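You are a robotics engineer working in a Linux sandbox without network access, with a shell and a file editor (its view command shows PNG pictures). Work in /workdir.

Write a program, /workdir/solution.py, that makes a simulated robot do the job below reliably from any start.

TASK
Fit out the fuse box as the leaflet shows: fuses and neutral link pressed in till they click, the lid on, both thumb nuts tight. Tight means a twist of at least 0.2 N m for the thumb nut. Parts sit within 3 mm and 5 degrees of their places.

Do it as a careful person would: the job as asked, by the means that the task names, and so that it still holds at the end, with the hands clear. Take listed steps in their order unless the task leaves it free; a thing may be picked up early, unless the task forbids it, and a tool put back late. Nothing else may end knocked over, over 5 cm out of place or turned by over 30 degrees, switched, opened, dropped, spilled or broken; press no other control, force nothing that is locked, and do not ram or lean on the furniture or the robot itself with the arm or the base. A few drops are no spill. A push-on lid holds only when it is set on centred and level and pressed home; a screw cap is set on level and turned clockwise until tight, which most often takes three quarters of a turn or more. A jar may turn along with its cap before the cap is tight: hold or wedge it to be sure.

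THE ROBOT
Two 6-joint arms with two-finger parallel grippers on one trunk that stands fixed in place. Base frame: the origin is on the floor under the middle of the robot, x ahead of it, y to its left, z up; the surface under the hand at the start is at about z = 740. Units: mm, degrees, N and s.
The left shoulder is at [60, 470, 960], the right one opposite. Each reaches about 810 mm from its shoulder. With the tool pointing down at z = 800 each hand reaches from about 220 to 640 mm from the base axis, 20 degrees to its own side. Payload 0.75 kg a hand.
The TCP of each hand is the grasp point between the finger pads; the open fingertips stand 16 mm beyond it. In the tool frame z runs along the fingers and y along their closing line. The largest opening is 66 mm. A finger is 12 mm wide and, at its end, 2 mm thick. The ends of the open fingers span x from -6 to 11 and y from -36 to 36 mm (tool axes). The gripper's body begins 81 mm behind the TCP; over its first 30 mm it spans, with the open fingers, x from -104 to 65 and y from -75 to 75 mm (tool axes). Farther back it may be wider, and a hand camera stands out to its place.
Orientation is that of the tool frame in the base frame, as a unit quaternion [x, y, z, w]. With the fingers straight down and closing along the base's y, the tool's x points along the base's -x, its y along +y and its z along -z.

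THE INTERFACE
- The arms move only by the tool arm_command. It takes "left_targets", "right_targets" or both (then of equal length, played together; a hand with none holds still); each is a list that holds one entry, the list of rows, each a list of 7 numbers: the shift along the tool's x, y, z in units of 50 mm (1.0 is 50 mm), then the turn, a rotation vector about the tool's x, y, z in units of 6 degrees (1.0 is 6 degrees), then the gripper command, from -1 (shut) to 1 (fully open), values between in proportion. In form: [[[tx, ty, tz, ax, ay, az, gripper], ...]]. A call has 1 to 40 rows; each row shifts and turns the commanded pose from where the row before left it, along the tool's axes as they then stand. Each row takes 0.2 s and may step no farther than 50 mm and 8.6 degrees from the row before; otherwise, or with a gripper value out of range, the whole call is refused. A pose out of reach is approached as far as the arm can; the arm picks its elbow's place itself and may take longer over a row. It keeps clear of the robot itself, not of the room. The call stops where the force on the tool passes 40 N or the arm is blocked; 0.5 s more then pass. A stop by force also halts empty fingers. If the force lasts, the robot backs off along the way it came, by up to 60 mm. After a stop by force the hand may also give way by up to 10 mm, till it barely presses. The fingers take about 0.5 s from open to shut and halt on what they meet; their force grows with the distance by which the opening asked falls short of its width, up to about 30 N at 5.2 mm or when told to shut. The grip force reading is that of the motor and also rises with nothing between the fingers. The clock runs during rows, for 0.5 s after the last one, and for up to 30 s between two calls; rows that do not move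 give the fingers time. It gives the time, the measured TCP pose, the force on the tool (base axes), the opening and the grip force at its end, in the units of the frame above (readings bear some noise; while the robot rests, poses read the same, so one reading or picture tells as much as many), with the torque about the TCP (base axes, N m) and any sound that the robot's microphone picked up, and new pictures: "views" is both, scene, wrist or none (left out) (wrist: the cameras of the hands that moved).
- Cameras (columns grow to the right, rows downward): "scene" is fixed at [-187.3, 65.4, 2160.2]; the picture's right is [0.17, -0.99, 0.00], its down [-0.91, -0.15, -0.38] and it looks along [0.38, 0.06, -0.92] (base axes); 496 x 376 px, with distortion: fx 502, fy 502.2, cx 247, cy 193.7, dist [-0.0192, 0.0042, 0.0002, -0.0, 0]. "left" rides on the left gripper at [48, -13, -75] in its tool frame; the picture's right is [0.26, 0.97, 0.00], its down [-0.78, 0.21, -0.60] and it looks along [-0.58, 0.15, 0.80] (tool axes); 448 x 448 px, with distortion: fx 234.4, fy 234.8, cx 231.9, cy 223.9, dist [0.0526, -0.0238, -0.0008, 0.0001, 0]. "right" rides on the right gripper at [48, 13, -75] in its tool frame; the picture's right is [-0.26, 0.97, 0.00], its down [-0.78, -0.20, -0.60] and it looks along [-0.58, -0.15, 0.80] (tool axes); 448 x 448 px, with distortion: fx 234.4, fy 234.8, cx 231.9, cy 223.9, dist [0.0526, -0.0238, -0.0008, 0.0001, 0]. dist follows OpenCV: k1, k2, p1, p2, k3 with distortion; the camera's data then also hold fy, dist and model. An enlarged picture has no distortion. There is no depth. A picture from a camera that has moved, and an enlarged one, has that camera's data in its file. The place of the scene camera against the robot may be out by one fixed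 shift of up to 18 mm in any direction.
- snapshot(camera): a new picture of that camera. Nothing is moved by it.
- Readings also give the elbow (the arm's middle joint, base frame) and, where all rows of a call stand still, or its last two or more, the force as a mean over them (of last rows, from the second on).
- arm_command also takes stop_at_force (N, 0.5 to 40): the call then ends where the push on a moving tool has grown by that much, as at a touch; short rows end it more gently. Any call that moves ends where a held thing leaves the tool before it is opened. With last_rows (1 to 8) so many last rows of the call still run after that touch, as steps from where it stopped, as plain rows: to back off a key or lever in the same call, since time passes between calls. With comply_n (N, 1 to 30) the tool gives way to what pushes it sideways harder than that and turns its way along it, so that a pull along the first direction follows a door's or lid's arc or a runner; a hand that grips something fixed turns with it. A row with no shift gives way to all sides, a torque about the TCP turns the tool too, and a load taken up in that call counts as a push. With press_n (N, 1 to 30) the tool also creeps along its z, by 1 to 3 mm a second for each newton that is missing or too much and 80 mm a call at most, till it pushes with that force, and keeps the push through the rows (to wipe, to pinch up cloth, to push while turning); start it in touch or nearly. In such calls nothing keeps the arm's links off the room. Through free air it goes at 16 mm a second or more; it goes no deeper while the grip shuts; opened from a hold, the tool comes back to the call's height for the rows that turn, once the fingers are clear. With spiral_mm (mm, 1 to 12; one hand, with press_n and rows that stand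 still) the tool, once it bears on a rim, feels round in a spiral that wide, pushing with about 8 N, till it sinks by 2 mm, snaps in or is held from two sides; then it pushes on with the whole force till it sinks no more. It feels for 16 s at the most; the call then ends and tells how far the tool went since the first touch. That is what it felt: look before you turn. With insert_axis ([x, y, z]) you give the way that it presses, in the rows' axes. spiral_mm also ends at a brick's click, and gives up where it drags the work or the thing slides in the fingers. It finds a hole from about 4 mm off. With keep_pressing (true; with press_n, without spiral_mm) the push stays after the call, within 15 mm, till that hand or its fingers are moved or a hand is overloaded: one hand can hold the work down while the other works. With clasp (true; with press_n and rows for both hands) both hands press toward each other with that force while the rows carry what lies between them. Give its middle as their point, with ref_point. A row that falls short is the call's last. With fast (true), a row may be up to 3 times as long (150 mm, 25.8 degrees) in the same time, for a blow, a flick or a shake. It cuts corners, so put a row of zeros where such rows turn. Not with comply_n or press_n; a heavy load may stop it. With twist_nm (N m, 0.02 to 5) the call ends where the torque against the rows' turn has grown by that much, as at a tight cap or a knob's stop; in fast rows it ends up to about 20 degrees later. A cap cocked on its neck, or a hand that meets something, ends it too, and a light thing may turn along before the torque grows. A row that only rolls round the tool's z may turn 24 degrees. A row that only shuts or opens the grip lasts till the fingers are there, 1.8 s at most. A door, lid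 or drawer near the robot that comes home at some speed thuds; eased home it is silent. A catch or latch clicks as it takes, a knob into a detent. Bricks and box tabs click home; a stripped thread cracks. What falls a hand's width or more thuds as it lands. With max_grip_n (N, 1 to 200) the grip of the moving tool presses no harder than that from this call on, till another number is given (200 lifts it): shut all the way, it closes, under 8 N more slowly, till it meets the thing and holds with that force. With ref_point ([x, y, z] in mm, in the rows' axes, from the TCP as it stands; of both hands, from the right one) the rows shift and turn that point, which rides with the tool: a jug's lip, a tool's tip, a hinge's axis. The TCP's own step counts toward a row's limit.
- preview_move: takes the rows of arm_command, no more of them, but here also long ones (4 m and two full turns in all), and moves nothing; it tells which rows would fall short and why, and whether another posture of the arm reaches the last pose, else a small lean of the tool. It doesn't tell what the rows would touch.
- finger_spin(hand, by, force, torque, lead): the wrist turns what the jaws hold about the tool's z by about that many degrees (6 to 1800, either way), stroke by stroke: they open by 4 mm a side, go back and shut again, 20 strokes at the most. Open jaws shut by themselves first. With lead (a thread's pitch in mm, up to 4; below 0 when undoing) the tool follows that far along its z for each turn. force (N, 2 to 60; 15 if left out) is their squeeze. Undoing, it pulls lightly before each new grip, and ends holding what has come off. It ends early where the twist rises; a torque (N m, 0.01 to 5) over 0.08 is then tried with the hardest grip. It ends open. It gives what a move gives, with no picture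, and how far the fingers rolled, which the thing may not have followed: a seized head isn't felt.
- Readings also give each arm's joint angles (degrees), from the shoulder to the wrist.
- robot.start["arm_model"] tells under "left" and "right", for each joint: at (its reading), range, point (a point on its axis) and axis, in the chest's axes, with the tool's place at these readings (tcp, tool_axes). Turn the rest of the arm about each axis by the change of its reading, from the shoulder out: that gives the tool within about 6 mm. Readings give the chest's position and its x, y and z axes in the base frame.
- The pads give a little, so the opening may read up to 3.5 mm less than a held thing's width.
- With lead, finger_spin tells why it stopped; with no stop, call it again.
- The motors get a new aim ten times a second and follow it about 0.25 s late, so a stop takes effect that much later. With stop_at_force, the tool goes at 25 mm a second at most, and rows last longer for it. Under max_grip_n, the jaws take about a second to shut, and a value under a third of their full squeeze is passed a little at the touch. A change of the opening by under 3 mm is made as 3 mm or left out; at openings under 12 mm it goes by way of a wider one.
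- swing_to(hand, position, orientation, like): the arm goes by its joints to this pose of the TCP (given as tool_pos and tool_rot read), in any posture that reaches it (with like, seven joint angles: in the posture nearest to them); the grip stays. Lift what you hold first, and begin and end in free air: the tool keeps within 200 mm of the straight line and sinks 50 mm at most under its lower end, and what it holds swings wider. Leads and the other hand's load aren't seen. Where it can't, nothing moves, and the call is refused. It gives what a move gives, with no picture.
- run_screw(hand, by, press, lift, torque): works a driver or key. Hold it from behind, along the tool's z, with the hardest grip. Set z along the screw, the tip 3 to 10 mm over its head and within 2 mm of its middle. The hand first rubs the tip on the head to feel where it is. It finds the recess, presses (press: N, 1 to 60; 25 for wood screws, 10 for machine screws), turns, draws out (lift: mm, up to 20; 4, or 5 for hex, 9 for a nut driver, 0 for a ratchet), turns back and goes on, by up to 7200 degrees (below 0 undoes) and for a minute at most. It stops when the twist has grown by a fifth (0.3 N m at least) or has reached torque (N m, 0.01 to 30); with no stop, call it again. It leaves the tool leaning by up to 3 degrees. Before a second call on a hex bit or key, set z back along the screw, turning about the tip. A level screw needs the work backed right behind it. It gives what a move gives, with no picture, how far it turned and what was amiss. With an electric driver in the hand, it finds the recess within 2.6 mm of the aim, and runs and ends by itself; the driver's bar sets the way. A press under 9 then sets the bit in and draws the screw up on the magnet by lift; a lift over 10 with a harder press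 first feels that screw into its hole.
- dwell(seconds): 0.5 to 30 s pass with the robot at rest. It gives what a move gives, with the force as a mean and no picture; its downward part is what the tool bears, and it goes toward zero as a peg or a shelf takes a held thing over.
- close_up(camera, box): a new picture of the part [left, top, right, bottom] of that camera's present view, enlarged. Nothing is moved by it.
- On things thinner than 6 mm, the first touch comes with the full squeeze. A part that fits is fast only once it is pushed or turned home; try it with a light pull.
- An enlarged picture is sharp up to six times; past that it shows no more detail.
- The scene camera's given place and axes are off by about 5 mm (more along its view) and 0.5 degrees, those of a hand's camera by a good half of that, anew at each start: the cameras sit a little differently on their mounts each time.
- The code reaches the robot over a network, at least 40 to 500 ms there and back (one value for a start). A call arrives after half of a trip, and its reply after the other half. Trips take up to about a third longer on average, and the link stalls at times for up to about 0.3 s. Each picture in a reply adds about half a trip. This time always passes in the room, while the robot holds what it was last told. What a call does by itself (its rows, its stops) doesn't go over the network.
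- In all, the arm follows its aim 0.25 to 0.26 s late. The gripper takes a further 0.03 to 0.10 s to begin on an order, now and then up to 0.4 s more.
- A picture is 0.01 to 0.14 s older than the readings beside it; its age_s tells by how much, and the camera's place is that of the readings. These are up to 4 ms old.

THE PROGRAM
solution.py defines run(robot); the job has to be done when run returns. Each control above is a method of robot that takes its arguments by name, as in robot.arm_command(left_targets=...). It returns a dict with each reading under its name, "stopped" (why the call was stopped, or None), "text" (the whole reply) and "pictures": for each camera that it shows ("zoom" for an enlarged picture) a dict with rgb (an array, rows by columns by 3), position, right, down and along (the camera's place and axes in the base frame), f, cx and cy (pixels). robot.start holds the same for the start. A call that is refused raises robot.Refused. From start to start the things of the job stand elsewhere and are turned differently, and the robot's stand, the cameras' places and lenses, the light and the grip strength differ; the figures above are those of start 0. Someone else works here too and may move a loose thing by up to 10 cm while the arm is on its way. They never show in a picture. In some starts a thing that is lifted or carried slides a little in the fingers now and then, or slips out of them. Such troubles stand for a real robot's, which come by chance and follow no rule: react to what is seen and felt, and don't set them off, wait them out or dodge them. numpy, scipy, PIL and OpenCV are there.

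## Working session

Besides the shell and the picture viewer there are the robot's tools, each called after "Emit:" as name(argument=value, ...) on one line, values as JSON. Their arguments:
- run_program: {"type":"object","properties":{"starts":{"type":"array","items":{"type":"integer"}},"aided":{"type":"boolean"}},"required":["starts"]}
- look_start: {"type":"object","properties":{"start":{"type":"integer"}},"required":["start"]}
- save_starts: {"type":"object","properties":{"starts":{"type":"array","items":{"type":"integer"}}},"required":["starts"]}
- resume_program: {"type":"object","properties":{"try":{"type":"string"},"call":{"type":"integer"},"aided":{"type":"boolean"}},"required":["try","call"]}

Start 0 reads:
clock: 0.0
left_tool_pos: [330.2, 123.2, 992.3]
left_tool_rot: [0.002, 1.0, 0.006, -0.006]
left_force: [0.3, 0.7, -0.6]
left_torque: [0.01, -0.05, -0.03]
left_finger_gap: 66.0
left_gripper_force: 0.0
left_joint angles: [52.0, 17.1, 0.0, 80.0, 0.2, 83.8, 51.7]
left_elbow: [149.1, 355.0, 1228.9]
right_tool_pos: [379.0, -173.5, 991.7]
right_tool_rot: [-0.002, 1.0, -0.006, -0.006]
right_force: [0.9, 0.5, -0.1]
right_torque: [0.04, -0.02, 0.02]
right_finger_gap: 66.0
right_gripper_force: 0.0
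right_joint angles: [42.9, 16.4, 0.0, 81.2, -0.1, 83.4, 42.7]
right_elbow: [164.0, -373.1, 1231.0]
chest position: [0.2, 0.2, 960.0]
chest axes: [[1.0, -0.0002, 0.0], [0.0002, 1.0, 0.0], [0.0, 0.0, 1.0]]
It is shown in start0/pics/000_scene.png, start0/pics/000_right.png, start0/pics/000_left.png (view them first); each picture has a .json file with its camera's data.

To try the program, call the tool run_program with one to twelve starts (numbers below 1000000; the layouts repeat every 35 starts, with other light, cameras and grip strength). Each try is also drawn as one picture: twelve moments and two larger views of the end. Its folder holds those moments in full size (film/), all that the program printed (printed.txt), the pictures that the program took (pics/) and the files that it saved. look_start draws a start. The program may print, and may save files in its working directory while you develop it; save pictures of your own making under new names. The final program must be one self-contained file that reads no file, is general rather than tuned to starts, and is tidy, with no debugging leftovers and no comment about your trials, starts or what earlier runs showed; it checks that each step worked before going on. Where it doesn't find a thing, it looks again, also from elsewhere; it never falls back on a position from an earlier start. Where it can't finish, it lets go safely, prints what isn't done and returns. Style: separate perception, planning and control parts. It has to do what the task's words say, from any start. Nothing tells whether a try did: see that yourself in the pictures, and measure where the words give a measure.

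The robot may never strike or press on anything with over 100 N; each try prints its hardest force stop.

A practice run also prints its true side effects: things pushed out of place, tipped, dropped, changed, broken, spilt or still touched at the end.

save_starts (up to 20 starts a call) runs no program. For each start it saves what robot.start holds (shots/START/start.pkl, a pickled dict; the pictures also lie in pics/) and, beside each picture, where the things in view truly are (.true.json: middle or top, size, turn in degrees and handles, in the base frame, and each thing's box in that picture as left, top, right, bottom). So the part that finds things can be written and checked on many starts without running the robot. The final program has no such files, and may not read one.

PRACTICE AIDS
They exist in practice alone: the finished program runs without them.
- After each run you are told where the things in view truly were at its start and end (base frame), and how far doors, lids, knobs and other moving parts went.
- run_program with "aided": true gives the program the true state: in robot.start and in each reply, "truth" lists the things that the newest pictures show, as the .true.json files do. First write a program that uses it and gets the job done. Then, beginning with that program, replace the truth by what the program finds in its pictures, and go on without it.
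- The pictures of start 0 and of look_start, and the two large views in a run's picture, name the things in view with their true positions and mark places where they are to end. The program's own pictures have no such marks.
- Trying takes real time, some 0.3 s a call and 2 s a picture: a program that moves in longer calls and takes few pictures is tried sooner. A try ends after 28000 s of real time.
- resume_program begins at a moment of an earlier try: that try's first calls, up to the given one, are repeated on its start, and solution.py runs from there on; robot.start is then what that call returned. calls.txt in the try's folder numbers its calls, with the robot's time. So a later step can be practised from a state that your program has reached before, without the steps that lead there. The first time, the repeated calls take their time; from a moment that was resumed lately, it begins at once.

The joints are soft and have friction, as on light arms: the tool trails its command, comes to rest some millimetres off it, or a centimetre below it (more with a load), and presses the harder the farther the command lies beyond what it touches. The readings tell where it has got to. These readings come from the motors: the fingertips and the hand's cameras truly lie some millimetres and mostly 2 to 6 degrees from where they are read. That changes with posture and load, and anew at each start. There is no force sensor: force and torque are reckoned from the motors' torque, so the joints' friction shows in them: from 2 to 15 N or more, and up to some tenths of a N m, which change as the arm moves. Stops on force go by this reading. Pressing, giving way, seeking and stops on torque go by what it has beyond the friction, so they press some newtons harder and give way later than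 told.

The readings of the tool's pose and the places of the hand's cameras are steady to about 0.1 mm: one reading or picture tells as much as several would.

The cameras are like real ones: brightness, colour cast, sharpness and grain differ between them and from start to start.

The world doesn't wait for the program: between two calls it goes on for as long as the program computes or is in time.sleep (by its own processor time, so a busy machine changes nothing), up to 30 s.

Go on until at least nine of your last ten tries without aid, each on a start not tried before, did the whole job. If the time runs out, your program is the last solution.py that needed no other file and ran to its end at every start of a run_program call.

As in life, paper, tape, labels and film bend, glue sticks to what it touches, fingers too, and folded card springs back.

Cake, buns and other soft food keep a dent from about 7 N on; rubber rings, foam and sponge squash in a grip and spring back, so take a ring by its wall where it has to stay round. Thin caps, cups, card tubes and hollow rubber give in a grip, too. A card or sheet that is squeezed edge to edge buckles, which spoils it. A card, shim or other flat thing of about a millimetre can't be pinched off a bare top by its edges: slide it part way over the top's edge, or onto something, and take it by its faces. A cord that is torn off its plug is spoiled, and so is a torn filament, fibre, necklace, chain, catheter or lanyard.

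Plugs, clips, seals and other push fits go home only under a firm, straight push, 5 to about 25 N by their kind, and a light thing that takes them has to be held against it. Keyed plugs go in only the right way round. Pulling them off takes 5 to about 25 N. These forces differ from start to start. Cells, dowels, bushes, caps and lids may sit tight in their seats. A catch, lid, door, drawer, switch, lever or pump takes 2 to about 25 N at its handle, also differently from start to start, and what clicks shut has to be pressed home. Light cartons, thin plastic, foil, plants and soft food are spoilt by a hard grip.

```bash
cd /workdir; ls -laR . | head -60; cat start0/pics/*.json; nproc; python3 -c "import cv2, scipy, numpy; print(cv2.__version__, scipy.__version__, numpy.__version__)"; pip list 2>/dev/null | head -60
```

```text
.:
total 16
drwxr-xr-x  4 agent agent 4096 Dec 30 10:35 .
drwxr-xr-x 22 root  root  4096 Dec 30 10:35 ..
drwxr-xr-x  2 agent agent 4096 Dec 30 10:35 pics
drwxr-xr-x  3 agent agent 4096 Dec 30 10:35 start0

./pics:
total 8
drwxr-xr-x 2 agent agent 4096 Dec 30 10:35 .
drwxr-xr-x 4 agent agent 4096 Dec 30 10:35 ..

./start0:
total 12
drwxr-xr-x 3 agent agent 4096 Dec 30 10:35 .
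drwxr-xr-x 4 agent agent 4096 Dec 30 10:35 ..
drwxr-xr-x 2 agent agent 4096 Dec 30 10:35 pics

./start0/pics:
total 912
drwxr-xr-x 2 agent agent   4096 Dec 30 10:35 .
drwxr-xr-x 3 agent agent   4096 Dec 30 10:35 ..
-rw-r--r-- 1 agent agent    274 Jan  1  1970 000_left.json
-rw-r--r-- 1 agent agent 353673 Jan  1  1970 000_left.png
-rw-r--r-- 1 agent agent    278 Jan  1  1970 000_right.json
-rw-r--r-- 1 agent agent 302254 Jan  1  1970 000_right.png
-rw-r--r-- 1 agent agent    272 Jan  1  1970 000_scene.json
-rw-r--r-- 1 agent agent 253536 Jan  1  1970 000_scene.png
{"position": [283.1, 108.9, 1066.2], "right": [-0.2526, 0.9675, 0.0154], "down": [0.7842, 0.1955, 0.589], "along": [0.5667, 0.1608, -0.8081], "f": 234.4, "cx": 231.9, "cy": 223.9, "fy": 234.8, "dist": [0.0526, -0.0238, -0.0008, 0.0001, 0], "model": "radial", "age_s": 0.048}{"position": [331.8, -160.5, 1066.8], "right": [0.2515, 0.9677, -0.0148], "down": [0.7842, -0.1948, 0.5892], "along": [0.5673, -0.1598, -0.8079], "f": 234.4, "cx": 231.9, "cy": 223.9, "fy": 234.8, "dist": [0.0526, -0.0238, -0.0008, 0.0001, 0], "model": "radial", "age_s": 0.047}{"position": [-187.3, 65.4, 2160.2], "right": [0.1656, -0.9862, 0.0], "down": [-0.9108, -0.1529, -0.3834], "along": [0.3781, 0.0635, -0.9236], "f": 502.0, "cx": 247.0, "cy": 193.7, "fy": 502.2, "dist": [-0.0192, 0.0042, 0.0002, -0.0, 0], "model": "radial", "age_s": 0.034}2
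4.12.0 1.16.1 2.3.5
```

View /workdir/start0/pics/000_scene.png

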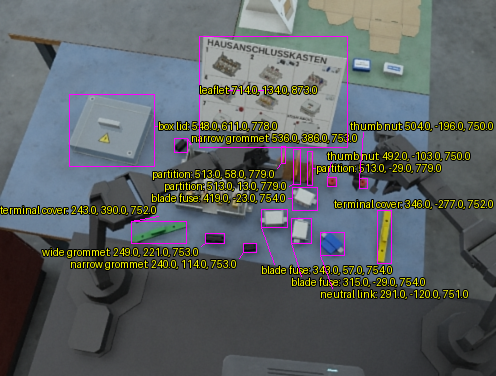

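View /workdir/start0/pics/000_right.png

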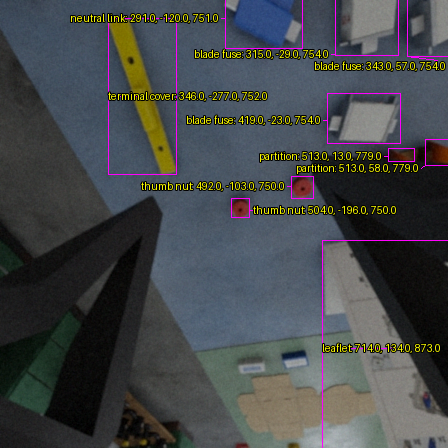

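View /workdir/start0/pics/000_left.png

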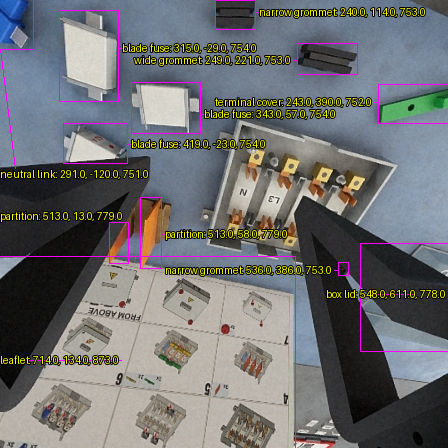

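Emit:
save_starts(starts=[0,1,2,3,4,5,6,7,8,9,10,11,12,13,14,15,16,17,18,19])

```text
shots/0: start.pkl, pics/000_scene.true.json, pics/000_right.true.json, pics/000_left.true.json
shots/1: start.pkl, pics/000_scene.true.json, pics/000_right.true.json, pics/000_left.true.json
shots/2: start.pkl, pics/000_scene.true.json, pics/000_right.true.json, pics/000_left.true.json
shots/3: start.pkl, pics/000_scene.true.json, pics/000_right.true.json, pics/000_left.true.json
shots/4: start.pkl, pics/000_scene.true.json, pics/000_right.true.json, pics/000_left.true.json
shots/5: start.pkl, pics/000_scene.true.json, pics/000_right.true.json, pics/000_left.true.json
shots/6: start.pkl, pics/000_scene.true.json, pics/000_right.true.json, pics/000_left.true.json
shots/7: start.pkl, pics/000_scene.true.json, pics/000_right.true.json, pics/000_left.true.json
shots/8: start.pkl, pics/000_scene.true.json, pics/000_right.true.json, pics/000_left.true.json
shots/9: start.pkl, pics/000_scene.true.json, pics/000_right.true.json, pics/000_left.true.json
shots/10: start.pkl, pics/000_scene.true.json, pics/000_right.true.json, pics/000_left.true.json
shots/11: start.pkl, pics/000_scene.true.json, pics/000_right.true.json, pics/000_left.true.json
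shots/12: start.pkl, pics/000_scene.true.json, pics/000_right.true.json, pics/000_left.true.json
shots/13: start.pkl, pics/000_scene.true.json, pics/000_right.true.json, pics/000_left.true.json
shots/14: start.pkl, pics/000_scene.true.json, pics/000_right.true.json, pics/000_left.true.json
shots/15: start.pkl, pics/000_scene.true.json, pics/000_right.true.json, pics/000_left.true.json
shots/16: start.pkl, pics/000_scene.true.json, pics/000_right.true.json, pics/000_left.true.json
shots/17: start.pkl, pics/000_scene.true.json, pics/000_right.true.json, pics/000_left.true.json
shots/18: start.pkl, pics/000_scene.true.json, pics/000_right.true.json, pics/000_left.true.json
shots/19: start.pkl, pics/000_scene.true.json, pics/000_right.true.json, pics/000_left.true.json
```

Emit:
look_start(start=1)

```text
clock: 0.0
left_tool_pos: [279.0, 75.2, 1050.1]
left_tool_rot: [0.002, 1.0, 0.007, -0.003]
left_force: [0.1, 1.3, -0.4]
left_torque: [-0.04, 0.02, 0.0]
left_finger_gap: 66.0
left_gripper_force: 0.0
left_joint angles: [61.0, 19.4, 0.0, 65.5, 0.0, 96.0, 60.7]
left_elbow: [136.0, 334.1, 1223.1]
right_tool_pos: [294.8, -195.1, 1097.3]
right_tool_rot: [-0.001, 1.0, -0.005, -0.003]
right_force: [0.6, 0.7, 0.4]
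right_torque: [0.02, 0.02, 0.0]
right_finger_gap: 66.0
right_gripper_force: 0.0
right_joint angles: [49.5, 1.3, 0.0, 81.3, -0.1, 98.1, 49.3]
right_elbow: [103.0, -420.0, 1259.0]
chest position: [-0.0, -0.0, 959.9]
chest axes: [[1.0, 0.0, 0.0], [0.0, 1.0, 0.0], [0.0, 0.0, 1.0]]
pictures: runs/002_start1/pics/000_scene.png, runs/002_start1/pics/000_right.png, runs/002_start1/pics/000_left.png
```

```bash
cd /workdir; ls -R shots/0 runs; cat shots/0/pics/000_scene.true.json; echo; python3 -c "
import pickle
s=pickle.load(open('shots/0/start.pkl','rb'))
for k,v in s.items():
    if k!='pictures': print(k, ':', v)
for k,v in s['pictures'].items():
    print(k,{a:(b if a!='rgb' else b.shape) for a,b in v.items()})
"
```

```text
runs:
002_start1

runs/002_start1:
pics

runs/002_start1/pics:
000_left.json
000_left.png
000_right.json
000_right.png
000_scene.json
000_scene.png

shots/0:
pics
start.pkl

shots/0/pics:
000_left.json
000_left.png
000_left.true.json
000_right.json
000_right.png
000_right.true.json
000_scene.json
000_scene.png
000_scene.true.json
{"time_s": 0.0, "things": [{"name": "wide grommet", "centre": [249.0, 221.0, 753.0], "size": [54.0, 18.0, 26.0], "yaw": 95.0, "tilt": 0, "foot_top_z": [740.0, 765.0], "box": [205, 233, 224, 243]}, {"name": "narrow grommet", "centre": [536.0, 386.0, 753.0], "size": [38.0, 18.0, 26.0], "yaw": -31.0, "tilt": 0, "foot_top_z": [740.0, 765.0], "box": [174, 138, 187, 152]}, {"name": "narrow grommet", "centre": [240.0, 114.0, 753.0], "size": [38.0, 18.0, 26.0], "yaw": -75.0, "tilt": 0, "foot_top_z": [740.0, 765.0], "box": [243, 243, 256, 252]}, {"name": "partition", "centre": [513.0, 58.0, 779.0], "size": [3.0, 88.0, 66.0], "yaw": -90.0, "tilt": 3, "foot_top_z": [746.0, 812.0], "box": [281, 146, 285, 163]}, {"name": "partition", "centre":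 [513.0, 13.0, 779.0], "size": [3.0, 88.0, 66.0], "yaw": -90.0, "tilt": 3, "foot_top_z": [746.0, 812.0], "box": [293, 149, 300, 184]}, {"name": "partition", "centre": [513.0, -29.0, 779.0], "size": [3.0, 88.0, 66.0], "yaw": -90.0, "tilt": 3, "foot_top_z": [746.0, 812.0], "box": [307, 151, 312, 185]}, {"name": "terminal cover", "centre": [346.0, -277.0, 752.0], "size": [164.0, 20.0, 24.0], "yaw": -4.0, "tilt": 0, "foot_top_z": [740.0, 764.0], "box": [377, 210, 391, 263]}, {"name": "terminal cover", "centre": [243.0, 390.0, 752.0], "size": [164.0, 20.0, 24.0], "yaw": 118.0, "tilt": 0, "foot_top_z": [740.0, 764.0], "box": [131, 221, 186, 243]}, {"name": "box lid", "centre": [548.0, 611.0, 778.0], "size": [212.0, 190.0, 76.0], "yaw": -94.0, "tilt": 0, "foot_top_z": [740.0, 816.0], "box": [69, 94, 154, 166]}, {"name": "blade fuse", "centre": [419.0, -23.0, 754.0], "size": [29.0, 78.0, 48.0], "yaw": -17.0, "tilt": 90, "foot_top_z": [740.0, 769.0], "box": [292, 187, 317, 210]}, {"name": "blade fuse", "centre": [343.0, 57.0, 754.0], "size": [29.0, 78.0, 48.0], "yaw": -168.0, "tilt": 90, "foot_top_z": [740.0, 769.0], "box": [261, 209, 287, 227]}, {"name": "blade fuse", "centre": [315.0, -29.0, 754.0], "size": [29.0, 78.0, 48.0], "yaw": 89.0, "tilt": 90, "foot_top_z": [740.0, 769.0], "box": [291, 218, 311, 243]}, {"name": "neutral link", "centre": [291.0, -120.0, 751.0], "size": [22.0, 78.0, 48.0], "yaw": 144.0, "tilt": 90, "foot_top_z": [740.0, 762.0], "box": [320, 232, 344, 255]}, {"name": "thumb nut", "centre": [492.0, -103.0, 750.0], "size": [27.0, 27.0, 20.0], "yaw": 29.0, "tilt": 0, "foot_top_z": [740.0, 760.0], "box": [327, 177, 336, 186]}, {"name": "thumb nut", "centre": [504.0, -196.0, 750.0], "size": [27.0, 27.0, 20.0], "yaw": -104.0, "tilt": 0, "foot_top_z": [740.0, 760.0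], "box": [359, 178, 367, 188]}, {"name": "leaflet", "centre": [714.0, 134.0, 873.0], "size": [420.0, 193.0, 265.0], "yaw": -91.0, "tilt": 0, "foot_top_z": [740.0, 1005.0], "box": [199, 36, 347, 147]}]}
stopped : None
text : clock: 0.0
left_tool_pos: [330.2, 123.2, 992.3]
left_tool_rot: [0.002, 1.0, 0.006, -0.006]
left_force: [0.3, 0.7, -0.6]
left_torque: [0.01, -0.05, -0.03]
left_finger_gap: 66.0
left_gripper_force: 0.0
left_joint angles: [52.0, 17.1, 0.0, 80.0, 0.2, 83.8, 51.7]
left_elbow: [149.1, 355.0, 1228.9]
right_tool_pos: [379.0, -173.5, 991.7]
right_tool_rot: [-0.002, 1.0, -0.006, -0.006]
right_force: [0.9, 0.5, -0.1]
right_torque: [0.04, -0.02, 0.02]
right_finger_gap: 66.0
right_gripper_force: 0.0
right_joint angles: [42.9, 16.4, 0.0, 81.2, -0.1, 83.4, 42.7]
right_elbow: [164.0, -373.1, 1231.0]
chest position: [0.2, 0.2, 960.0]
chest axes: [[1.0, -0.0002, 0.0], [0.0002, 1.0, 0.0], [0.0, 0.0, 1.0]]
clock : 0.0
left_tool_pos : [330.2, 123.2, 992.3]
left_tool_rot : [0.002, 1.0, 0.006, -0.006]
left_force : [0.3, 0.7, -0.6]
left_torque : [0.01, -0.05, -0.03]
left_finger_gap : 66.0
left_gripper_force : 0.0
left_joint angles : [52.0, 17.1, 0.0, 80.0, 0.2, 83.8, 51.7]
left_elbow : [149.1, 355.0, 1228.9]
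right_tool_pos : [379.0, -173.5, 991.7]
right_tool_rot : [-0.002, 1.0, -0.006, -0.006]
right_force : [0.9, 0.5, -0.1]
right_torque : [0.04, -0.02, 0.02]
right_finger_gap : 66.0
right_gripper_force : 0.0
right_joint angles : [42.9, 16.4, 0.0, 81.2, -0.1, 83.4, 42.7]
right_elbow : [164.0, -373.1, 1231.0]
chest position : [0.2, 0.2, 960.0]
chest axes : [[1.0, -0.0002, 0.0], [0.0002, 1.0, 0.0], [0.0, 0.0, 1.0]]
arm_model : {'left': {'at': [52.03, 17.12, 0.0, 80.0, 0.16, 83.84, 51.74], 'range': [[-175.0, 175.0], [-104.0, 70.0], [0.0, 0.0], [2.0, 178.0], [-175.0, 175.0], [-105.0, 126.0], [-175.0, 175.0]], 'point': [[60.0, 470.0, -48.0], [60.0, 470.0, 0.0], [60.0, 470.0, 0.0], [149.4, 355.5, 269.2], [271.5, 199.1, 244.4], [332.5, 120.8, 232.0], [331.2, 122.1, 127.2]], 'axis': [[0.0, 0.0, -1.0], [0.7883, 0.6153, 0.0], [0.0, 0.0, 0.0], [0.7883, 0.6153, 0.0], [-0.6105, 0.7822, 0.124], [0.7881, 0.6156, -0.0028], [0.0125, -0.0115, 0.9999]], 'slides': [False, False, False, False, False, False, False], 'tcp': [330.1, 123.1, 32.3], 'tool_axes': [[-0.9999, 0.0039, 0.0118], [0.004, 0.9999, 0.0115], [-0.0117, 0.0115, -0.9999]]}, 'right': {'at': [42.94, 16.41, 0.0, 81.17, -0.07, 83.44, 42.68], 'range': [[-175.0, 175.0], [-104.0, 70.0], [0.0, 0.0], [2.0, 178.0], [-175.0, 175.0], [-105.0, 126.0], [-175.0, 175.0]], 'point': [[60.0, -470.0, -48.0], [60.0, -470.0, 0.0], [60.0, -470.0, 0.0], [163.9, -373.3, 271.0], [309.0, -238.3, 244.6], [381.6, -170.8, 231.4], [380.3, -172.1, 126.7]], 'axis': [[0.0, 0.0, 1.0], [-0.6813, 0.732, 0.0], [0.0, 0.0, 0.0], [-0.6813, 0.732, 0.0], [0.7257, 0.6753, -0.1318], [-0.6814, 0.7319, -0.0012], [-0.0122, -0.0129, -0.9998]], 'slides': [False, False, False, False, False, False, False], 'tcp': [379.2, -173.3, 31.7], 'tool_axes': [[-0.9999, -0.0039, 0.0114], [-0.0041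, 0.9999, -0.0129], [-0.0114, -0.0129, -0.9999]]}}
scene {'position': array([-187.3,   65.4, 2160.2]), 'right': array([ 0.1656, -0.9862,  0.    ]), 'down': array([-0.9108, -0.1529, -0.3834]), 'along': array([ 0.3781,  0.0635, -0.9236]), 'f': 502.0, 'cx': 247.0, 'cy': 193.7, 'fy': 502.2, 'dist': array([-0.0192,  0.0042,  0.0002, -0.    ,  0.    ]), 'model': 'radial', 'age_s': 0.034, 'rgb': (376, 496, 3)}
right {'position': array([ 331.8, -160.5, 1066.8]), 'right': array([ 0.2515,  0.9677, -0.0148]), 'down': array([ 0.7842, -0.1948,  0.5892]), 'along': array([ 0.5673, -0.1598, -0.8079]), 'f': 234.4, 'cx': 231.9, 'cy': 223.9, 'fy': 234.8, 'dist': array([ 0.0526, -0.0238, -0.0008,  0.0001,  0.    ]), 'model': 'radial', 'age_s': 0.047, 'rgb': (448, 448, 3)}
left {'position': array([ 283.1,  108.9, 1066.2]), 'right': array([-0.2526,  0.9675,  0.0154]), 'down': array([0.7842, 0.1955, 0.589 ]), 'along': array([ 0.5667,  0.1608, -0.8081]), 'f': 234.4, 'cx': 231.9, 'cy': 223.9, 'fy': 234.8, 'dist': array([ 0.0526, -0.0238, -0.0008,  0.0001,  0.    ]), 'model': 'radial', 'age_s': 0.048, 'rgb': (448, 448, 3)}
```

View /workdir/runs/002_start1/pics/000_scene.png

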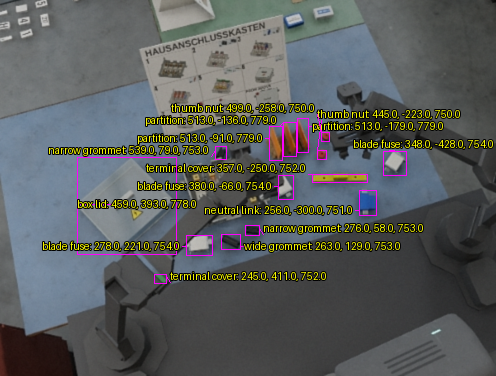

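```bash
cd /workdir; mkdir -p tmp; python3 -c "
import pickle,numpy as np,cv2
from PIL import Image
ims=[pickle.load(open(f'shots/{i}/start.pkl','rb'))['pictures']['scene']['rgb'] for i in range(20)]
for k in range(2):
    a=ims[k*9:k*9+9]
    Image.fromarray(np.vstack([np.hstack(a[r*3:r*3+3]) for r in range(3)])).save(f'tmp/sheet{k}.png')
import json
names=set()
for i in range(20):
    d={}
    for c in ['scene','left','right']:
        for t in json.load(open(f'shots/{i}/pics/000_{c}.true.json'))['things']:
            d[(t['name'],tuple(t['centre']))]=t
    print(i, [(k[0],k[1],t['yaw'],t['size']) for k,t in d.items() if k[0] not in ('wide grommet','narrow grommet','partition','terminal cover','blade fuse','neutral link','thumb nut')])
"
```

```text
0 [('box lid', (548.0, 611.0, 778.0), -94.0, [212.0, 190.0, 76.0]), ('leaflet', (714.0, 134.0, 873.0), -91.0, [420.0, 193.0, 265.0])]
1 [('box lid', (459.0, 393.0, 778.0), -63.0, [212.0, 190.0, 76.0])]
2 [('box lid', (552.0, 580.0, 778.0), 95.0, [212.0, 190.0, 76.0]), ('leaflet', (718.0, 87.0, 873.0), -95.0, [420.0, 193.0, 265.0])]
3 [('box lid', (545.0, 621.0, 778.0), 99.0, [212.0, 190.0, 76.0]), ('leaflet', (702.0, 251.0, 873.0), -89.0, [420.0, 193.0, 265.0])]
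4 [('box lid', (442.0, 550.0, 778.0), 176.0, [212.0, 190.0, 76.0])]
5 [('box lid', (551.0, 490.0, 778.0), 161.0, [212.0, 190.0, 76.0]), ('leaflet', (729.0, 100.0, 873.0), -87.0, [420.0, 193.0, 265.0])]
6 [('box lid', (462.0, 614.0, 778.0), 3.0, [212.0, 190.0, 76.0]), ('leaflet', (703.0, 170.0, 873.0), -83.0, [420.0, 193.0, 265.0])]
7 [('box lid', (459.0, 501.0, 778.0), 63.0, [212.0, 190.0, 76.0])]
8 [('box lid', (473.0, 448.0, 778.0), -95.0, [212.0, 190.0, 76.0])]
9 [('box lid', (463.0, 532.0, 778.0), 17.0, [212.0, 190.0, 76.0]), ('leaflet', (722.0, 157.0, 873.0), -88.0, [420.0, 193.0, 265.0])]
10 [('box lid', (484.0, 511.0, 778.0), -169.0, [212.0, 190.0, 76.0]), ('leaflet', (738.0, 200.0, 873.0), -95.0, [420.0, 193.0, 265.0])]
11 [('box lid', (524.0, 476.0, 778.0), 102.0, [212.0, 190.0, 76.0])]
12 [('box lid', (472.0, 430.0, 778.0), -4.0, [212.0, 190.0, 76.0]), ('leaflet', (716.0, 58.0, 873.0), -99.0, [420.0, 193.0, 265.0])]
13 [('box lid', (509.0, 466.0, 778.0), -3.0, [212.0, 190.0, 76.0])]
14 [('box lid', (466.0, 593.0, 778.0), 56.0, [212.0, 190.0, 76.0]), ('leaflet', (740.0, 332.0, 873.0), -97.0, [420.0, 193.0, 265.0])]
15 [('box lid', (501.0, 462.0, 778.0), 90.0, [212.0, 190.0, 76.0])]
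16 [('box lid', (483.0, 382.0, 778.0), 98.0, [212.0, 190.0, 76.0])]
17 [('box lid', (486.0, 457.0, 778.0), 102.0, [212.0, 190.0, 76.0]), ('leaflet', (746.0, 105.0, 873.0), -89.0, [420.0, 193.0, 265.0])]
18 [('box lid', (392.0, 581.0, 778.0), -92.0, [212.0, 190.0, 76.0]), ('leaflet', (652.0, 424.0, 873.0), -84.0, [420.0, 193.0, 265.0])]
19 [('box lid', (479.0, 614.0, 778.0), 125.0, [212.0, 190.0, 76.0])]
```

View /workdir/tmp/sheet0.png

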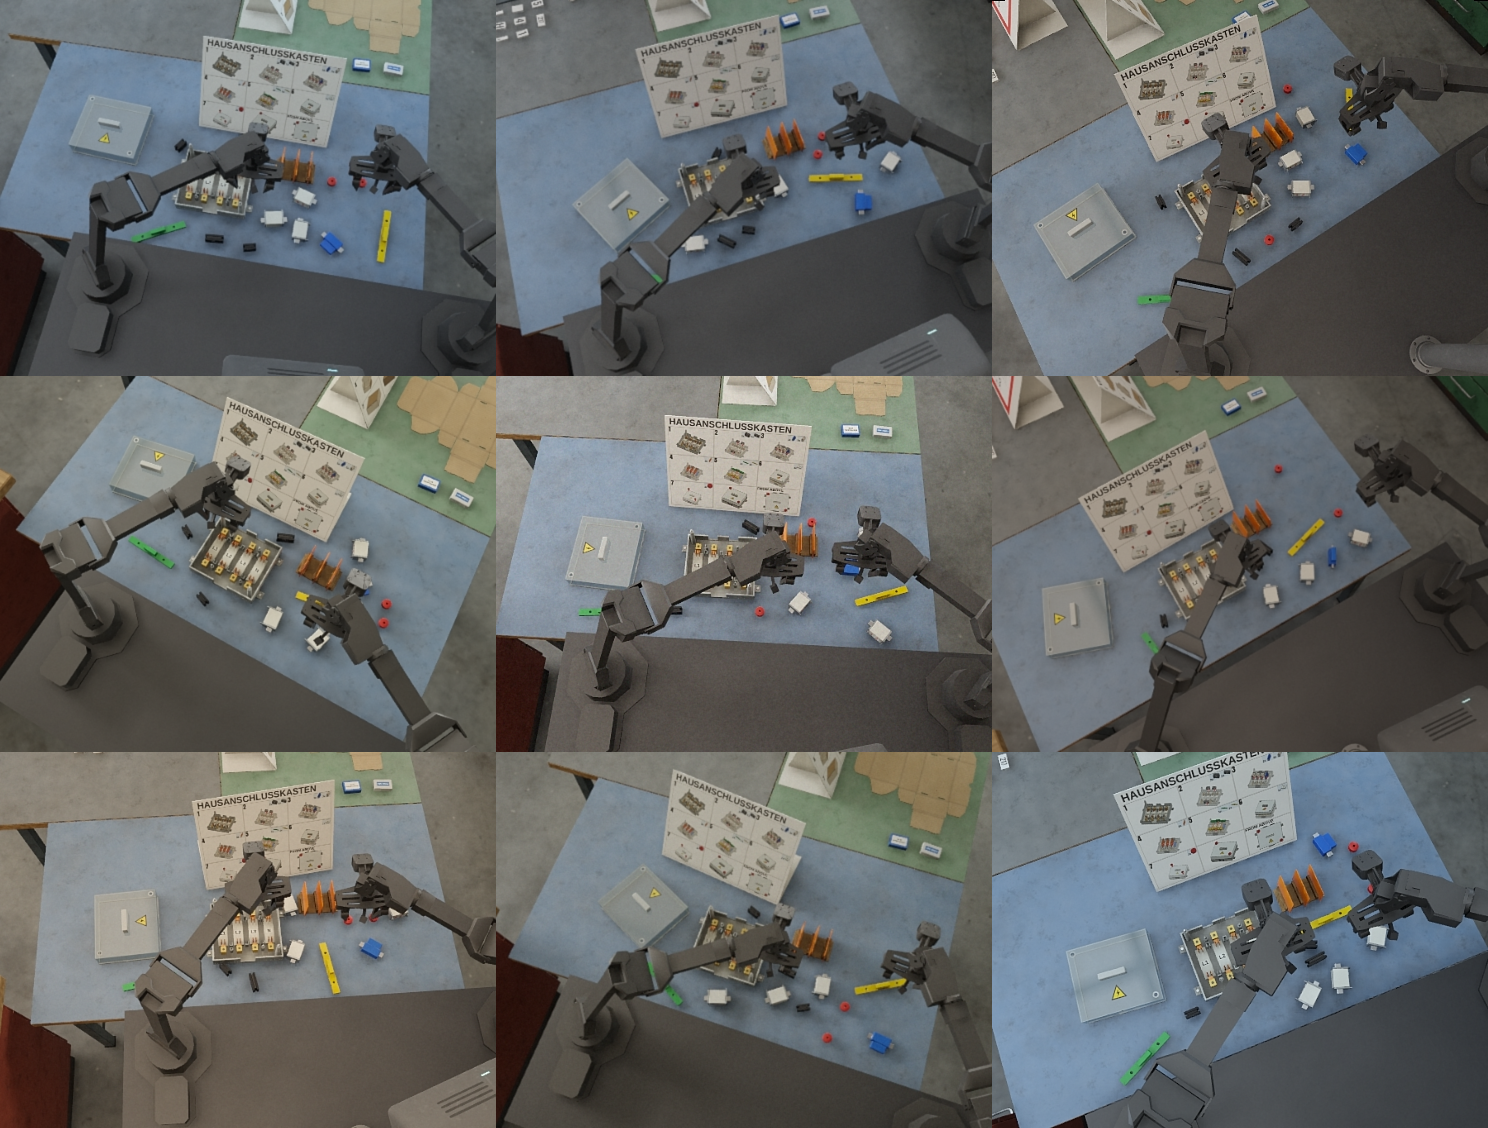

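```bash
cd /workdir; cat > solution.py <<'EOF'
import numpy as np, json, os, sys
from scipy.spatial.transform import Rotation as Rot
from PIL import Image

def run(robot):
    print(os.getcwd(), sys.version, dir(robot))
    for t in robot.start.get('truth', []): print(t)
    r = robot.swing_to(hand='left', position=[330, 700, 1100], orientation=[0,1,0,0])
    print(r['text'])
    r = robot.swing_to(hand='right', position=[330, -600, 1100], orientation=[0,1,0,0])
    r = robot.snapshot(camera='scene')
    print(r['text'])
    for t in r.get('truth', []): print(t)
    for box in ([195,30,350,150],[200,45,255,90],[245,45,300,95],[290,50,350,100],[198,78,252,115],[245,80,298,120],[290,88,345,125],[195,100,250,140],[240,105,295,145],[285,110,340,150],[165,140,265,225],[265,135,335,200],[255,180,350,265],[60,85,160,170],[125,210,265,260]):
        r = robot.close_up(camera='scene', box=box)
        z = r['pictures']['zoom']
        print(box, {k:(v if k!='rgb' else v.shape) for k,v in z.items()}, r['clock'] if 'clock' in r else None)
EOF
```

```text
(no output)
```

Emit:
run_program(starts=[0], aided=true)

```text
start 0: the program ran to its end; ended at 16 s after 18 calls; force stops 0; side effects: none; picture: runs/003_start0/film.png
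truly, at the start (base frame, mm): wide grommet middle [249.0, 221.0, 753.0], turned 95.0 degrees; narrow grommet middle [536.0, 386.0, 753.0], turned -31.0 degrees; narrow grommet middle [240.0, 114.0, 753.0], turned -75.0 degrees; partition middle [513.0, 58.0, 779.0], turned -90.0 degrees; partition middle [513.0, 13.0, 779.0], turned -90.0 degrees; partition middle [513.0, -29.0, 779.0], turned -90.0 degrees; terminal cover middle [346.0, -277.0, 752.0], turned -4.0 degrees; terminal cover middle [243.0, 390.0, 752.0], turned 118.0 degrees; box lid middle [548.0, 611.0, 778.0], turned -94.0 degrees; blade fuse middle [419.0, -23.0, 754.0], turned -17.0 degrees; blade fuse middle [343.0, 57.0, 754.0], turned -168.0 degrees; blade fuse middle [315.0, -29.0, 754.0], turned 89.0 degrees; neutral link middle [291.0, -120.0, 751.0], turned 144.0 degrees; thumb nut middle [492.0, -103.0, 750.0], turned 29.0 degrees; thumb nut middle [504.0, -196.0, 750.0], turned -104.0 degrees; leaflet middle [714.0, 134.0, 873.0], turned -91.0 degrees
truly, at the end (base frame, mm): wide grommet middle [249.0, 221.0, 753.0], turned 95.0 degrees; narrow grommet middle [536.0, 386.0, 753.0], turned -31.0 degrees; narrow grommet middle [240.0, 114.0, 753.0], turned -75.0 degrees; partition middle [513.0, 58.0, 779.0], turned -90.0 degrees; partition middle [513.0, 13.0, 779.0], turned -90.0 degrees; partition middle [513.0, -29.0, 779.0], turned -90.0 degrees; terminal cover middle [346.0, -277.0, 752.0], turned -4.0 degrees; terminal cover middle [243.0, 390.0, 752.0], turned 118.0 degrees; box lid middle [548.0, 611.0, 778.0], turned -94.0 degrees; blade fuse middle [419.0, -23.0, 754.0], turned -17.0 degrees; blade fuse middle [343.0, 57.0, 754.0], turned -168.0 degrees; blade fuse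 middle [315.0, -29.0, 754.0], turned 89.0 degrees; neutral link middle [291.0, -120.0, 751.0], turned 144.0 degrees; thumb nut middle [492.0, -103.0, 750.0], turned 29.0 degrees; thumb nut middle [504.0, -196.0, 750.0], turned -104.0 degrees
([-187.3,   65.4, 2160.2]), 'right': array([ 0.1656, -0.9862,  0.    ]), 'down': array([-0.9108, -0.1529, -0.3834]), 'along': array([ 0.3781,  0.0635, -0.9236]), 'f': 4513.0, 'cx': -386.6, 'cy': 972.1, 'age_s': 0.038, 'rgb': (375, 496, 3)} None
[195, 100, 250, 140] {'position': array([-187.3,   65.4, 2160.2]), 'right': array([ 0.1656, -0.9862,  0.    ]), 'down': array([-0.9108, -0.1529, -0.3834]), 'along': array([ 0.3781,  0.0635, -0.9236]), 'f': 4526.6, 'cx': 469.0, 'cy': 852.3, 'age_s': 0.05, 'rgb': (375, 496, 3)} None
[240, 105, 295, 145] {'position': array([-187.3,   65.4, 2160.2]), 'right': array([ 0.1656, -0.9862,  0.    ]), 'down': array([-0.9108, -0.1529, -0.3834]), 'along': array([ 0.3781,  0.0635, -0.9236]), 'f': 4519.8, 'cx': 63.3, 'cy': 806.2, 'age_s': 0.029, 'rgb': (375, 496, 3)} None
[285, 110, 340, 150] {'position': array([-187.3,   65.4, 2160.2]), 'right': array([ 0.1656, -0.9862,  0.    ]), 'down': array([-0.9108, -0.1529, -0.3834]), 'along': array([ 0.3781,  0.0635, -0.9236]), 'f': 4519.8, 'cx': -342.5, 'cy': 761.1, 'age_s': 0.028, 'rgb': (375, 496, 3)} None
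[165, 140, 265, 225] {'position': array([-187.3,   65.4, 2160.2]), 'right': array([ 0.1656, -0.9862,  0.    ]), 'down': array([-0.9108, -0.1529, -0.3834]), 'along': array([ 0.3781,  0.0635, -0.9236]), 'f': 2213.8, 'cx': 389.3, 'cy': 237.0, 'age_s': 0.05, 'rgb': (375, 496, 3)} None
[265, 135, 335, 200] {'position': array([-187.3,   65.4, 2160.2]), 'right': array([ 0.1656, -0.9862,  0.    ]), 'down': array([-0.9108, -0.1529, -0.3834]), 'along': array([ 0.3781,  0.0635, -0.9236]), 'f': 2896.2, 'cx': -58.0, 'cy': 338.8, 'age_s': 0.032, 'rgb': (375, 496, 3)} None
[255, 180, 350, 265] {'position': array([-187.3,   65.4, 2160.2]), 'right': array([ 0.1656, -0.9862,  0.    ]), 'down': array([-0.9108, -0.1529, -0.3834]), 'along': array([ 0.3781,  0.0635, -0.9236]), 'f': 2213.8, 'cx': 2.8, 'cy': 60.5, 'age_s': 0.054, 'rgb': (375, 496, 3)} None
[60, 85, 160, 170] {'position': array([-187.3,   65.4, 2160.2]), 'right': array([ 0.1656, -0.9862,  0.    ]), 'down': array([-0.9108, -0.1529, -0.3834]), 'along': array([ 0.3781,  0.0635, -0.9236]), 'f': 2205.2, 'cx': 851.2, 'cy': 479.1, 'age_s': 0.03, 'rgb': (375, 496, 3)} None
[125, 210, 265, 260] {'position': array([-187.3,   65.4, 2160.2]), 'right': array([ 0.1656, -0.9862,  0.    ]), 'down': array([-0.9108, -0.1529, -0.3834]), 'along': array([ 0.3781,  0.0635, -0.9236]), 'f': 1776.4, 'cx': 432.3, 'cy': 41.2, 'age_s': 0.052, 'rgb': (375, 496, 3)} None
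```

```bash
cd /workdir; ls runs/003_start0 runs/003_start0/pics runs/003_start0/film; head -c 6000 runs/003_start0/printed.txt; cat runs/003_start0/calls.txt
```

```text
runs/003_start0:
calls.txt
film
film.png
pics
printed.txt
solution.py

runs/003_start0/film:
00_0s.png
01_0s.png
02_5s.png
03_5s.png
04_5s.png
05_6s.png
06_6s.png
07_11s.png
08_11s.png
09_11s.png
10_16s.png
11_16s.png

runs/003_start0/pics:
000_left.json
000_left.png
000_right.json
000_right.png
000_scene.json
000_scene.png
004_scene.json
004_scene.png
005_zoom.json
005_zoom.png
006_zoom.json
006_zoom.png
007_zoom.json
007_zoom.png
008_zoom.json
008_zoom.png
009_zoom.json
009_zoom.png
010_zoom.json
010_zoom.png
011_zoom.json
011_zoom.png
012_zoom.json
012_zoom.png
014_zoom.json
014_zoom.png
015_zoom.json
015_zoom.png
016_zoom.json
016_zoom.png
017_zoom.json
017_zoom.png
018_zoom.json
018_zoom.png
019_zoom.json
019_zoom.png
020_zoom.json
020_zoom.png
/workdir/runs/003_start0 3.13.15 (main, Aug  5 2026, 12:25:43) [GCC 15.3.0] ['Refused', '__class__', '__delattr__', '__dict__', '__dir__', '__doc__', '__eq__', '__firstlineno__', '__format__', '__ge__', '__getattr__', '__getattribute__', '__getstate__', '__gt__', '__hash__', '__init__', '__init_subclass__', '__le__', '__lt__', '__module__', '__ne__', '__new__', '__reduce__', '__reduce_ex__', '__repr__', '__setattr__', '__sizeof__', '__static_attributes__', '__str__', '__subclasshook__', '__weakref__', '_answer', '_n', 'start']
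{'name': 'wide grommet', 'centre': [249.0, 221.0, 753.0], 'size': [54.0, 18.0, 26.0], 'yaw': 95.0, 'tilt': 0, 'foot_top_z': [740.0, 765.0]}
{'name': 'narrow grommet', 'centre': [536.0, 386.0, 753.0], 'size': [38.0, 18.0, 26.0], 'yaw': -31.0, 'tilt': 0, 'foot_top_z': [740.0, 765.0]}
{'name': 'narrow grommet', 'centre': [240.0, 114.0, 753.0], 'size': [38.0, 18.0, 26.0], 'yaw': -75.0, 'tilt': 0, 'foot_top_z': [740.0, 765.0]}
{'name': 'partition', 'centre': [513.0, 58.0, 779.0], 'size': [3.0, 88.0, 66.0], 'yaw': -90.0, 'tilt': 3, 'foot_top_z': [746.0, 812.0]}
{'name': 'partition', 'centre': [513.0, 13.0, 779.0], 'size': [3.0, 88.0, 66.0], 'yaw': -90.0, 'tilt': 3, 'foot_top_z': [746.0, 812.0]}
{'name': 'partition', 'centre': [513.0, -29.0, 779.0], 'size': [3.0, 88.0, 66.0], 'yaw': -90.0, 'tilt': 3, 'foot_top_z': [746.0, 812.0]}
{'name': 'terminal cover', 'centre': [346.0, -277.0, 752.0], 'size': [164.0, 20.0, 24.0], 'yaw': -4.0, 'tilt': 0, 'foot_top_z': [740.0, 764.0]}
{'name': 'terminal cover', 'centre': [243.0, 390.0, 752.0], 'size': [164.0, 20.0, 24.0], 'yaw': 118.0, 'tilt': 0, 'foot_top_z': [740.0, 764.0]}
{'name': 'box lid', 'centre': [548.0, 611.0, 778.0], 'size': [212.0, 190.0, 76.0], 'yaw': -94.0, 'tilt': 0, 'foot_top_z': [740.0, 816.0]}
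{'name': 'blade fuse', 'centre': [419.0, -23.0, 754.0], 'size': [29.0, 78.0, 48.0], 'yaw': -17.0, 'tilt': 90, 'foot_top_z': [740.0, 769.0]}
{'name': 'blade fuse', 'centre': [343.0, 57.0, 754.0], 'size': [29.0, 78.0, 48.0], 'yaw': -168.0, 'tilt': 90, 'foot_top_z': [740.0, 769.0]}
{'name': 'blade fuse', 'centre': [315.0, -29.0, 754.0], 'size': [29.0, 78.0, 48.0], 'yaw': 89.0, 'tilt': 90, 'foot_top_z': [740.0, 769.0]}
{'name': 'neutral link', 'centre': [291.0, -120.0, 751.0], 'size': [22.0, 78.0, 48.0], 'yaw': 144.0, 'tilt': 90, 'foot_top_z': [740.0, 762.0]}
{'name': 'thumb nut', 'centre': [492.0, -103.0, 750.0], 'size': [27.0, 27.0, 20.0], 'yaw': 29.0, 'tilt': 0, 'foot_top_z': [740.0, 760.0]}
{'name': 'thumb nut', 'centre': [504.0, -196.0, 750.0], 'size': [27.0, 27.0, 20.0], 'yaw': -104.0, 'tilt': 0, 'foot_top_z': [740.0, 760.0]}
{'name': 'leaflet', 'centre': [714.0, 134.0, 873.0], 'size': [420.0, 193.0, 265.0], 'yaw': -91.0, 'tilt': 0, 'foot_top_z': [740.0, 1005.0]}
clock: 2.9
left_tool_pos: [333.3, 702.3, 1091.3]
left_tool_rot: [-0.002, 1.0, -0.008, -0.008]
left_force: [6.4, 5.0, 2.6]
left_torque: [0.09, -0.16, 0.03]
left_finger_gap: 66.0
left_gripper_force: 0.0
left_joint angles: [-40.4, 1.0, 0.0, 82.9, 0.1, 97.4, -40.3]
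left_elbow: [109.0, 511.9, 1259.1]
right_tool_pos: [379.0, -173.5, 991.7]
right_tool_rot: [-0.002, 1.0, -0.007, -0.005]
right_force: [0.4, 0.0, -1.3]
right_torque: [0.09, -0.02, -0.01]
right_finger_gap: 66.0
right_gripper_force: 0.0
right_joint angles: [42.9, 16.4, 0.0, 81.2, -0.1, 83.5, 42.7]
right_elbow: [164.0, -373.1, 1231.0]
chest position: [0.2, 0.2, 960.0]
chest axes: [[1.0, 0.0001, 0.0], [-0.0001, 1.0, 0.0], [0.0, 0.0, 1.0]]
taken
{'name': 'wide grommet', 'centre': [249.0, 221.0, 753.0], 'size': [54.0, 18.0, 26.0], 'yaw': 95.0, 'tilt': 0, 'foot_top_z': [740.0, 765.0]}
{'name': 'narrow grommet', 'centre': [536.0, 386.0, 753.0], 'size': [38.0, 18.0, 26.0], 'yaw': -31.0, 'tilt': 0, 'foot_top_z': [740.0, 765.0]}
{'name': 'narrow grommet', 'centre': [240.0, 114.0, 753.0], 'size': [38.0, 18.0, 26.0], 'yaw': -75.0, 'tilt': 0, 'foot_top_z': [740.0, 765.0]}
{'name': 'partition', 'centre': [513.0, 58.0, 779.0], 'size': [3.0, 88.0, 66.0], 'yaw': -90.0, 'tilt': 3, 'foot_top_z': [746.0, 812.0]}
{'name': 'partition', 'centre': [513.0, 13.0, 779.0], 'size': [3.0, 88.0, 66.0], 'yaw': -90.0, 'tilt': 3, 'foot_top_z': [746.0, 812.0]}
{'name': 'partition', 'centre': [513.0, -29.0, 779.0], 'size': [3.0, 88.0, 66.0], 'yaw': -90.0, 'tilt': 3, 'foot_top_z': [746.0, 812.0]}
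{'name': 'terminal cover', 'centre': [346.0, -277.0, 752.0], 'size': [164.0, 20.0, 24.0], 'yaw': -4.0, 'tilt': 0, 'foot_top_z': [740.0, 764.0]}
{'name': 'terminal cover', 'centre': [243.0, 390.0, 752.0], 'size': [164.0, 20.0, 24.0], 'yaw': 118.0, 'tilt': 0, 'foot_top_z': [740.0, 764.0]}
{'name': 'box lid', 'centre': [548.0, 611.0, 778.0], 'size': [212.0, 190.0, 76.0], 'yaw': -94.0, 'tilt': 0, 'foot_top_z': [740.0, 816.0]}
{'name': 'blade fuse', 'centre': [419.0, -23.0, 754.0], 'size': [29.0, 78.0, 48.0], 'yaw': -17.0, 'tilt': 90, 'foot_top_z': [740.0, 769.0]}
{'name': 'blade fuse', 'centre': [343.0, 57.0, 754.0], 'size': [29.0, 78.0, 48.0], 'yaw': -168.0, 'tilt': 90, 'foot_top_z': [740.0, 769.0]}
{'name': 'blade fuse', 'centre': [315.0, -29.0, 754.0], 'size': [29.0, 78.0, 48.0], 'yaw': 89.0, 'tilt': 90, 'foot_top_z': [740.0, 769.0]}
{'name': 'neutral link', 'centre': [291.0, -120.0, 751.0], 'size': [22.0, 78.0, 48.0], 'yaw': 144.0, 'tilt': 90, 'foot_top_z': [740.0, 762.0]}
{'name': 'thumb nut', 'centre': [492.0, -103.0, 750.0], 'size': [27.0, 27.0, 20.0], 'yaw': 29.0, 'tilt': 0, 'foot_top_z': [740.0, 760.0]}
{'name': 'thumb nut', 'centre': [504.0, -196.0, 750.0], 'size': [27.0, 27.0, 20.0], 'yaw': -104.0, 'tilt': 0, 'foot_top_z': [740.0, 760.0]}
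[195, 30, 350, 150] {'position': array([-187.3,   65.4, 2160.2]), 'right': array([ 0.1656, -0.9862,  0.    ]), 'down': array([-0.9108, -0.1529, -0.3834]), 'along': array([ 0.3781,  0.0635, -0.9236]), 'f': 1563.7, 'cx': 168.2, 'cy': 511.1, 'age_s': 0.031, 'rgb': (375, 496, 3)} None
[200, 45, 255, 90] {'position': array([-187.3,   65.4, 2160.2]), 'right': array([ 0.1656, -0.9862,  0.    ]), 'down': array([-0.9108, -0.11 2.9 s swing_to
2 5.4 s swing_to
3 5.9 s snapshot
4 6.5 s close_up
5 7.2 s close_up
6 7.9 s close_up
7 8.6 s close_up
8 9.3 s close_up
9 9.9 s close_up
10 10.6 s close_up
11 11.3 s close_up
12 12.0 s close_up
13 12.6 s close_up
14 13.3 s close_up
15 14.0 s close_up
16 14.7 s close_up
17 15.4 s close_up
18 16.0 s close_up
```

View /workdir/runs/003_start0/film.png

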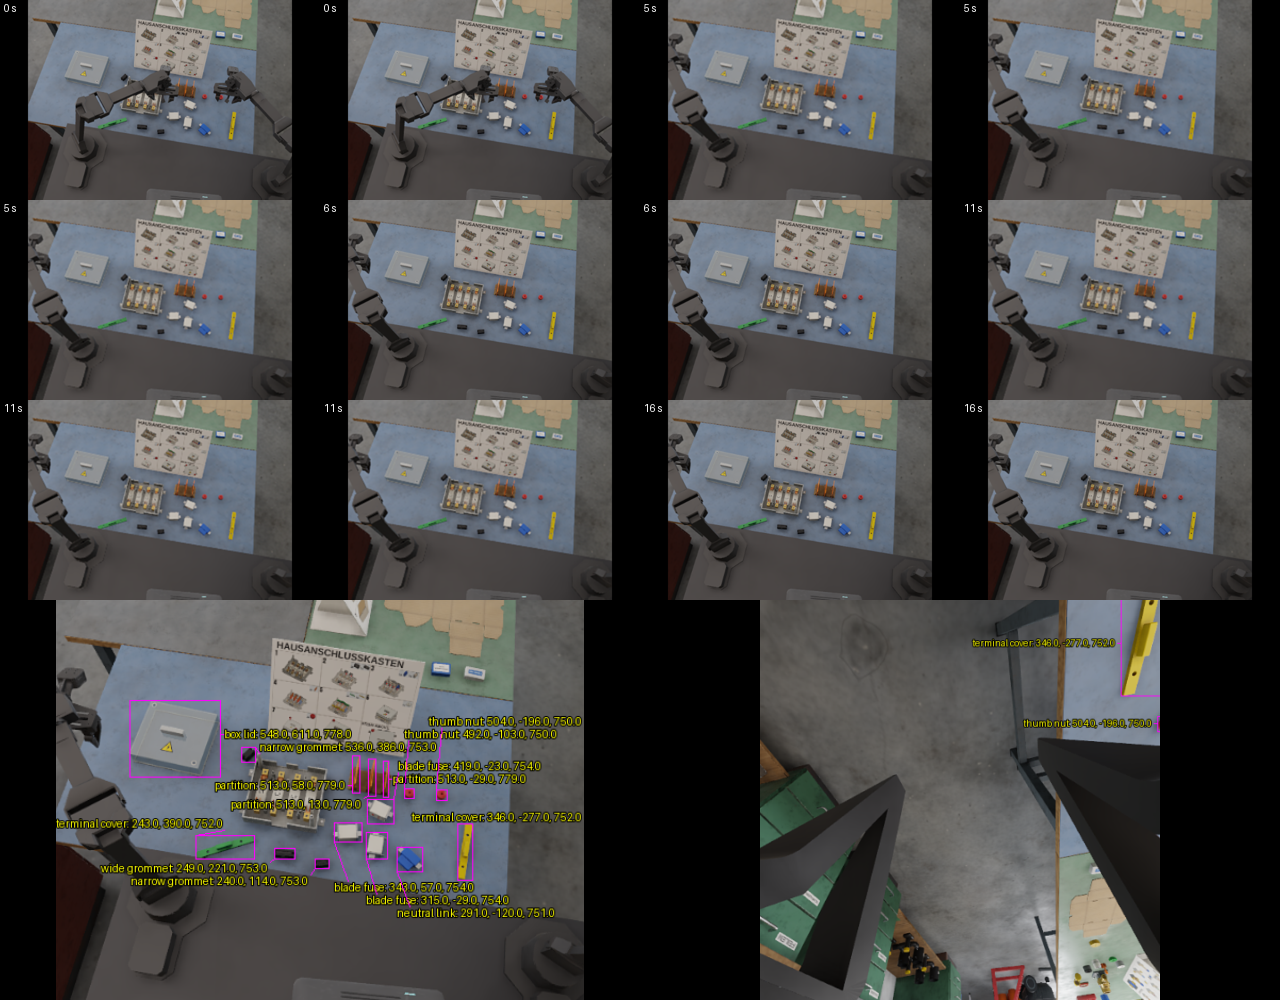

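```bash
cd /workdir; cat > tmp/sheet.py <<'EOF'
import sys, numpy as np
from PIL import Image, ImageDraw
def sheet(files, out, cols=3, scale=1.0, label=True):
    ims=[Image.open(f).convert('RGB') for f in files]
    ims=[i.resize((int(i.width*scale),int(i.height*scale)),Image.LANCZOS) if scale!=1 else i for i in ims]
    w=max(i.width for i in ims); h=max(i.height for i in ims)
    rows=(len(ims)+cols-1)//cols
    S=Image.new('RGB',(w*cols,h*rows))
    d=ImageDraw.Draw(S)
    for k,i in enumerate(ims):
        S.paste(i,((k%cols)*w,(k//cols)*h))
        if label: d.text(((k%cols)*w+3,(k//cols)*h+3),files[k].split('/')[-1],fill=(255,255,0))
    S.save(out)
if __name__=='__main__':
    sheet(sys.argv[4:],sys.argv[1],int(sys.argv[2]),float(sys.argv[3]))
EOF
P=runs/003_start0/pics; python3 tmp/sheet.py tmp/a.png 3 1 $P/00[6-9]_zoom.png $P/01[0-5]_zoom.png; python3 tmp/sheet.py tmp/b.png 3 1 $P/005_zoom.png $P/01[6-9]_zoom.png $P/020_zoom.png
```

```text
(no output)
```

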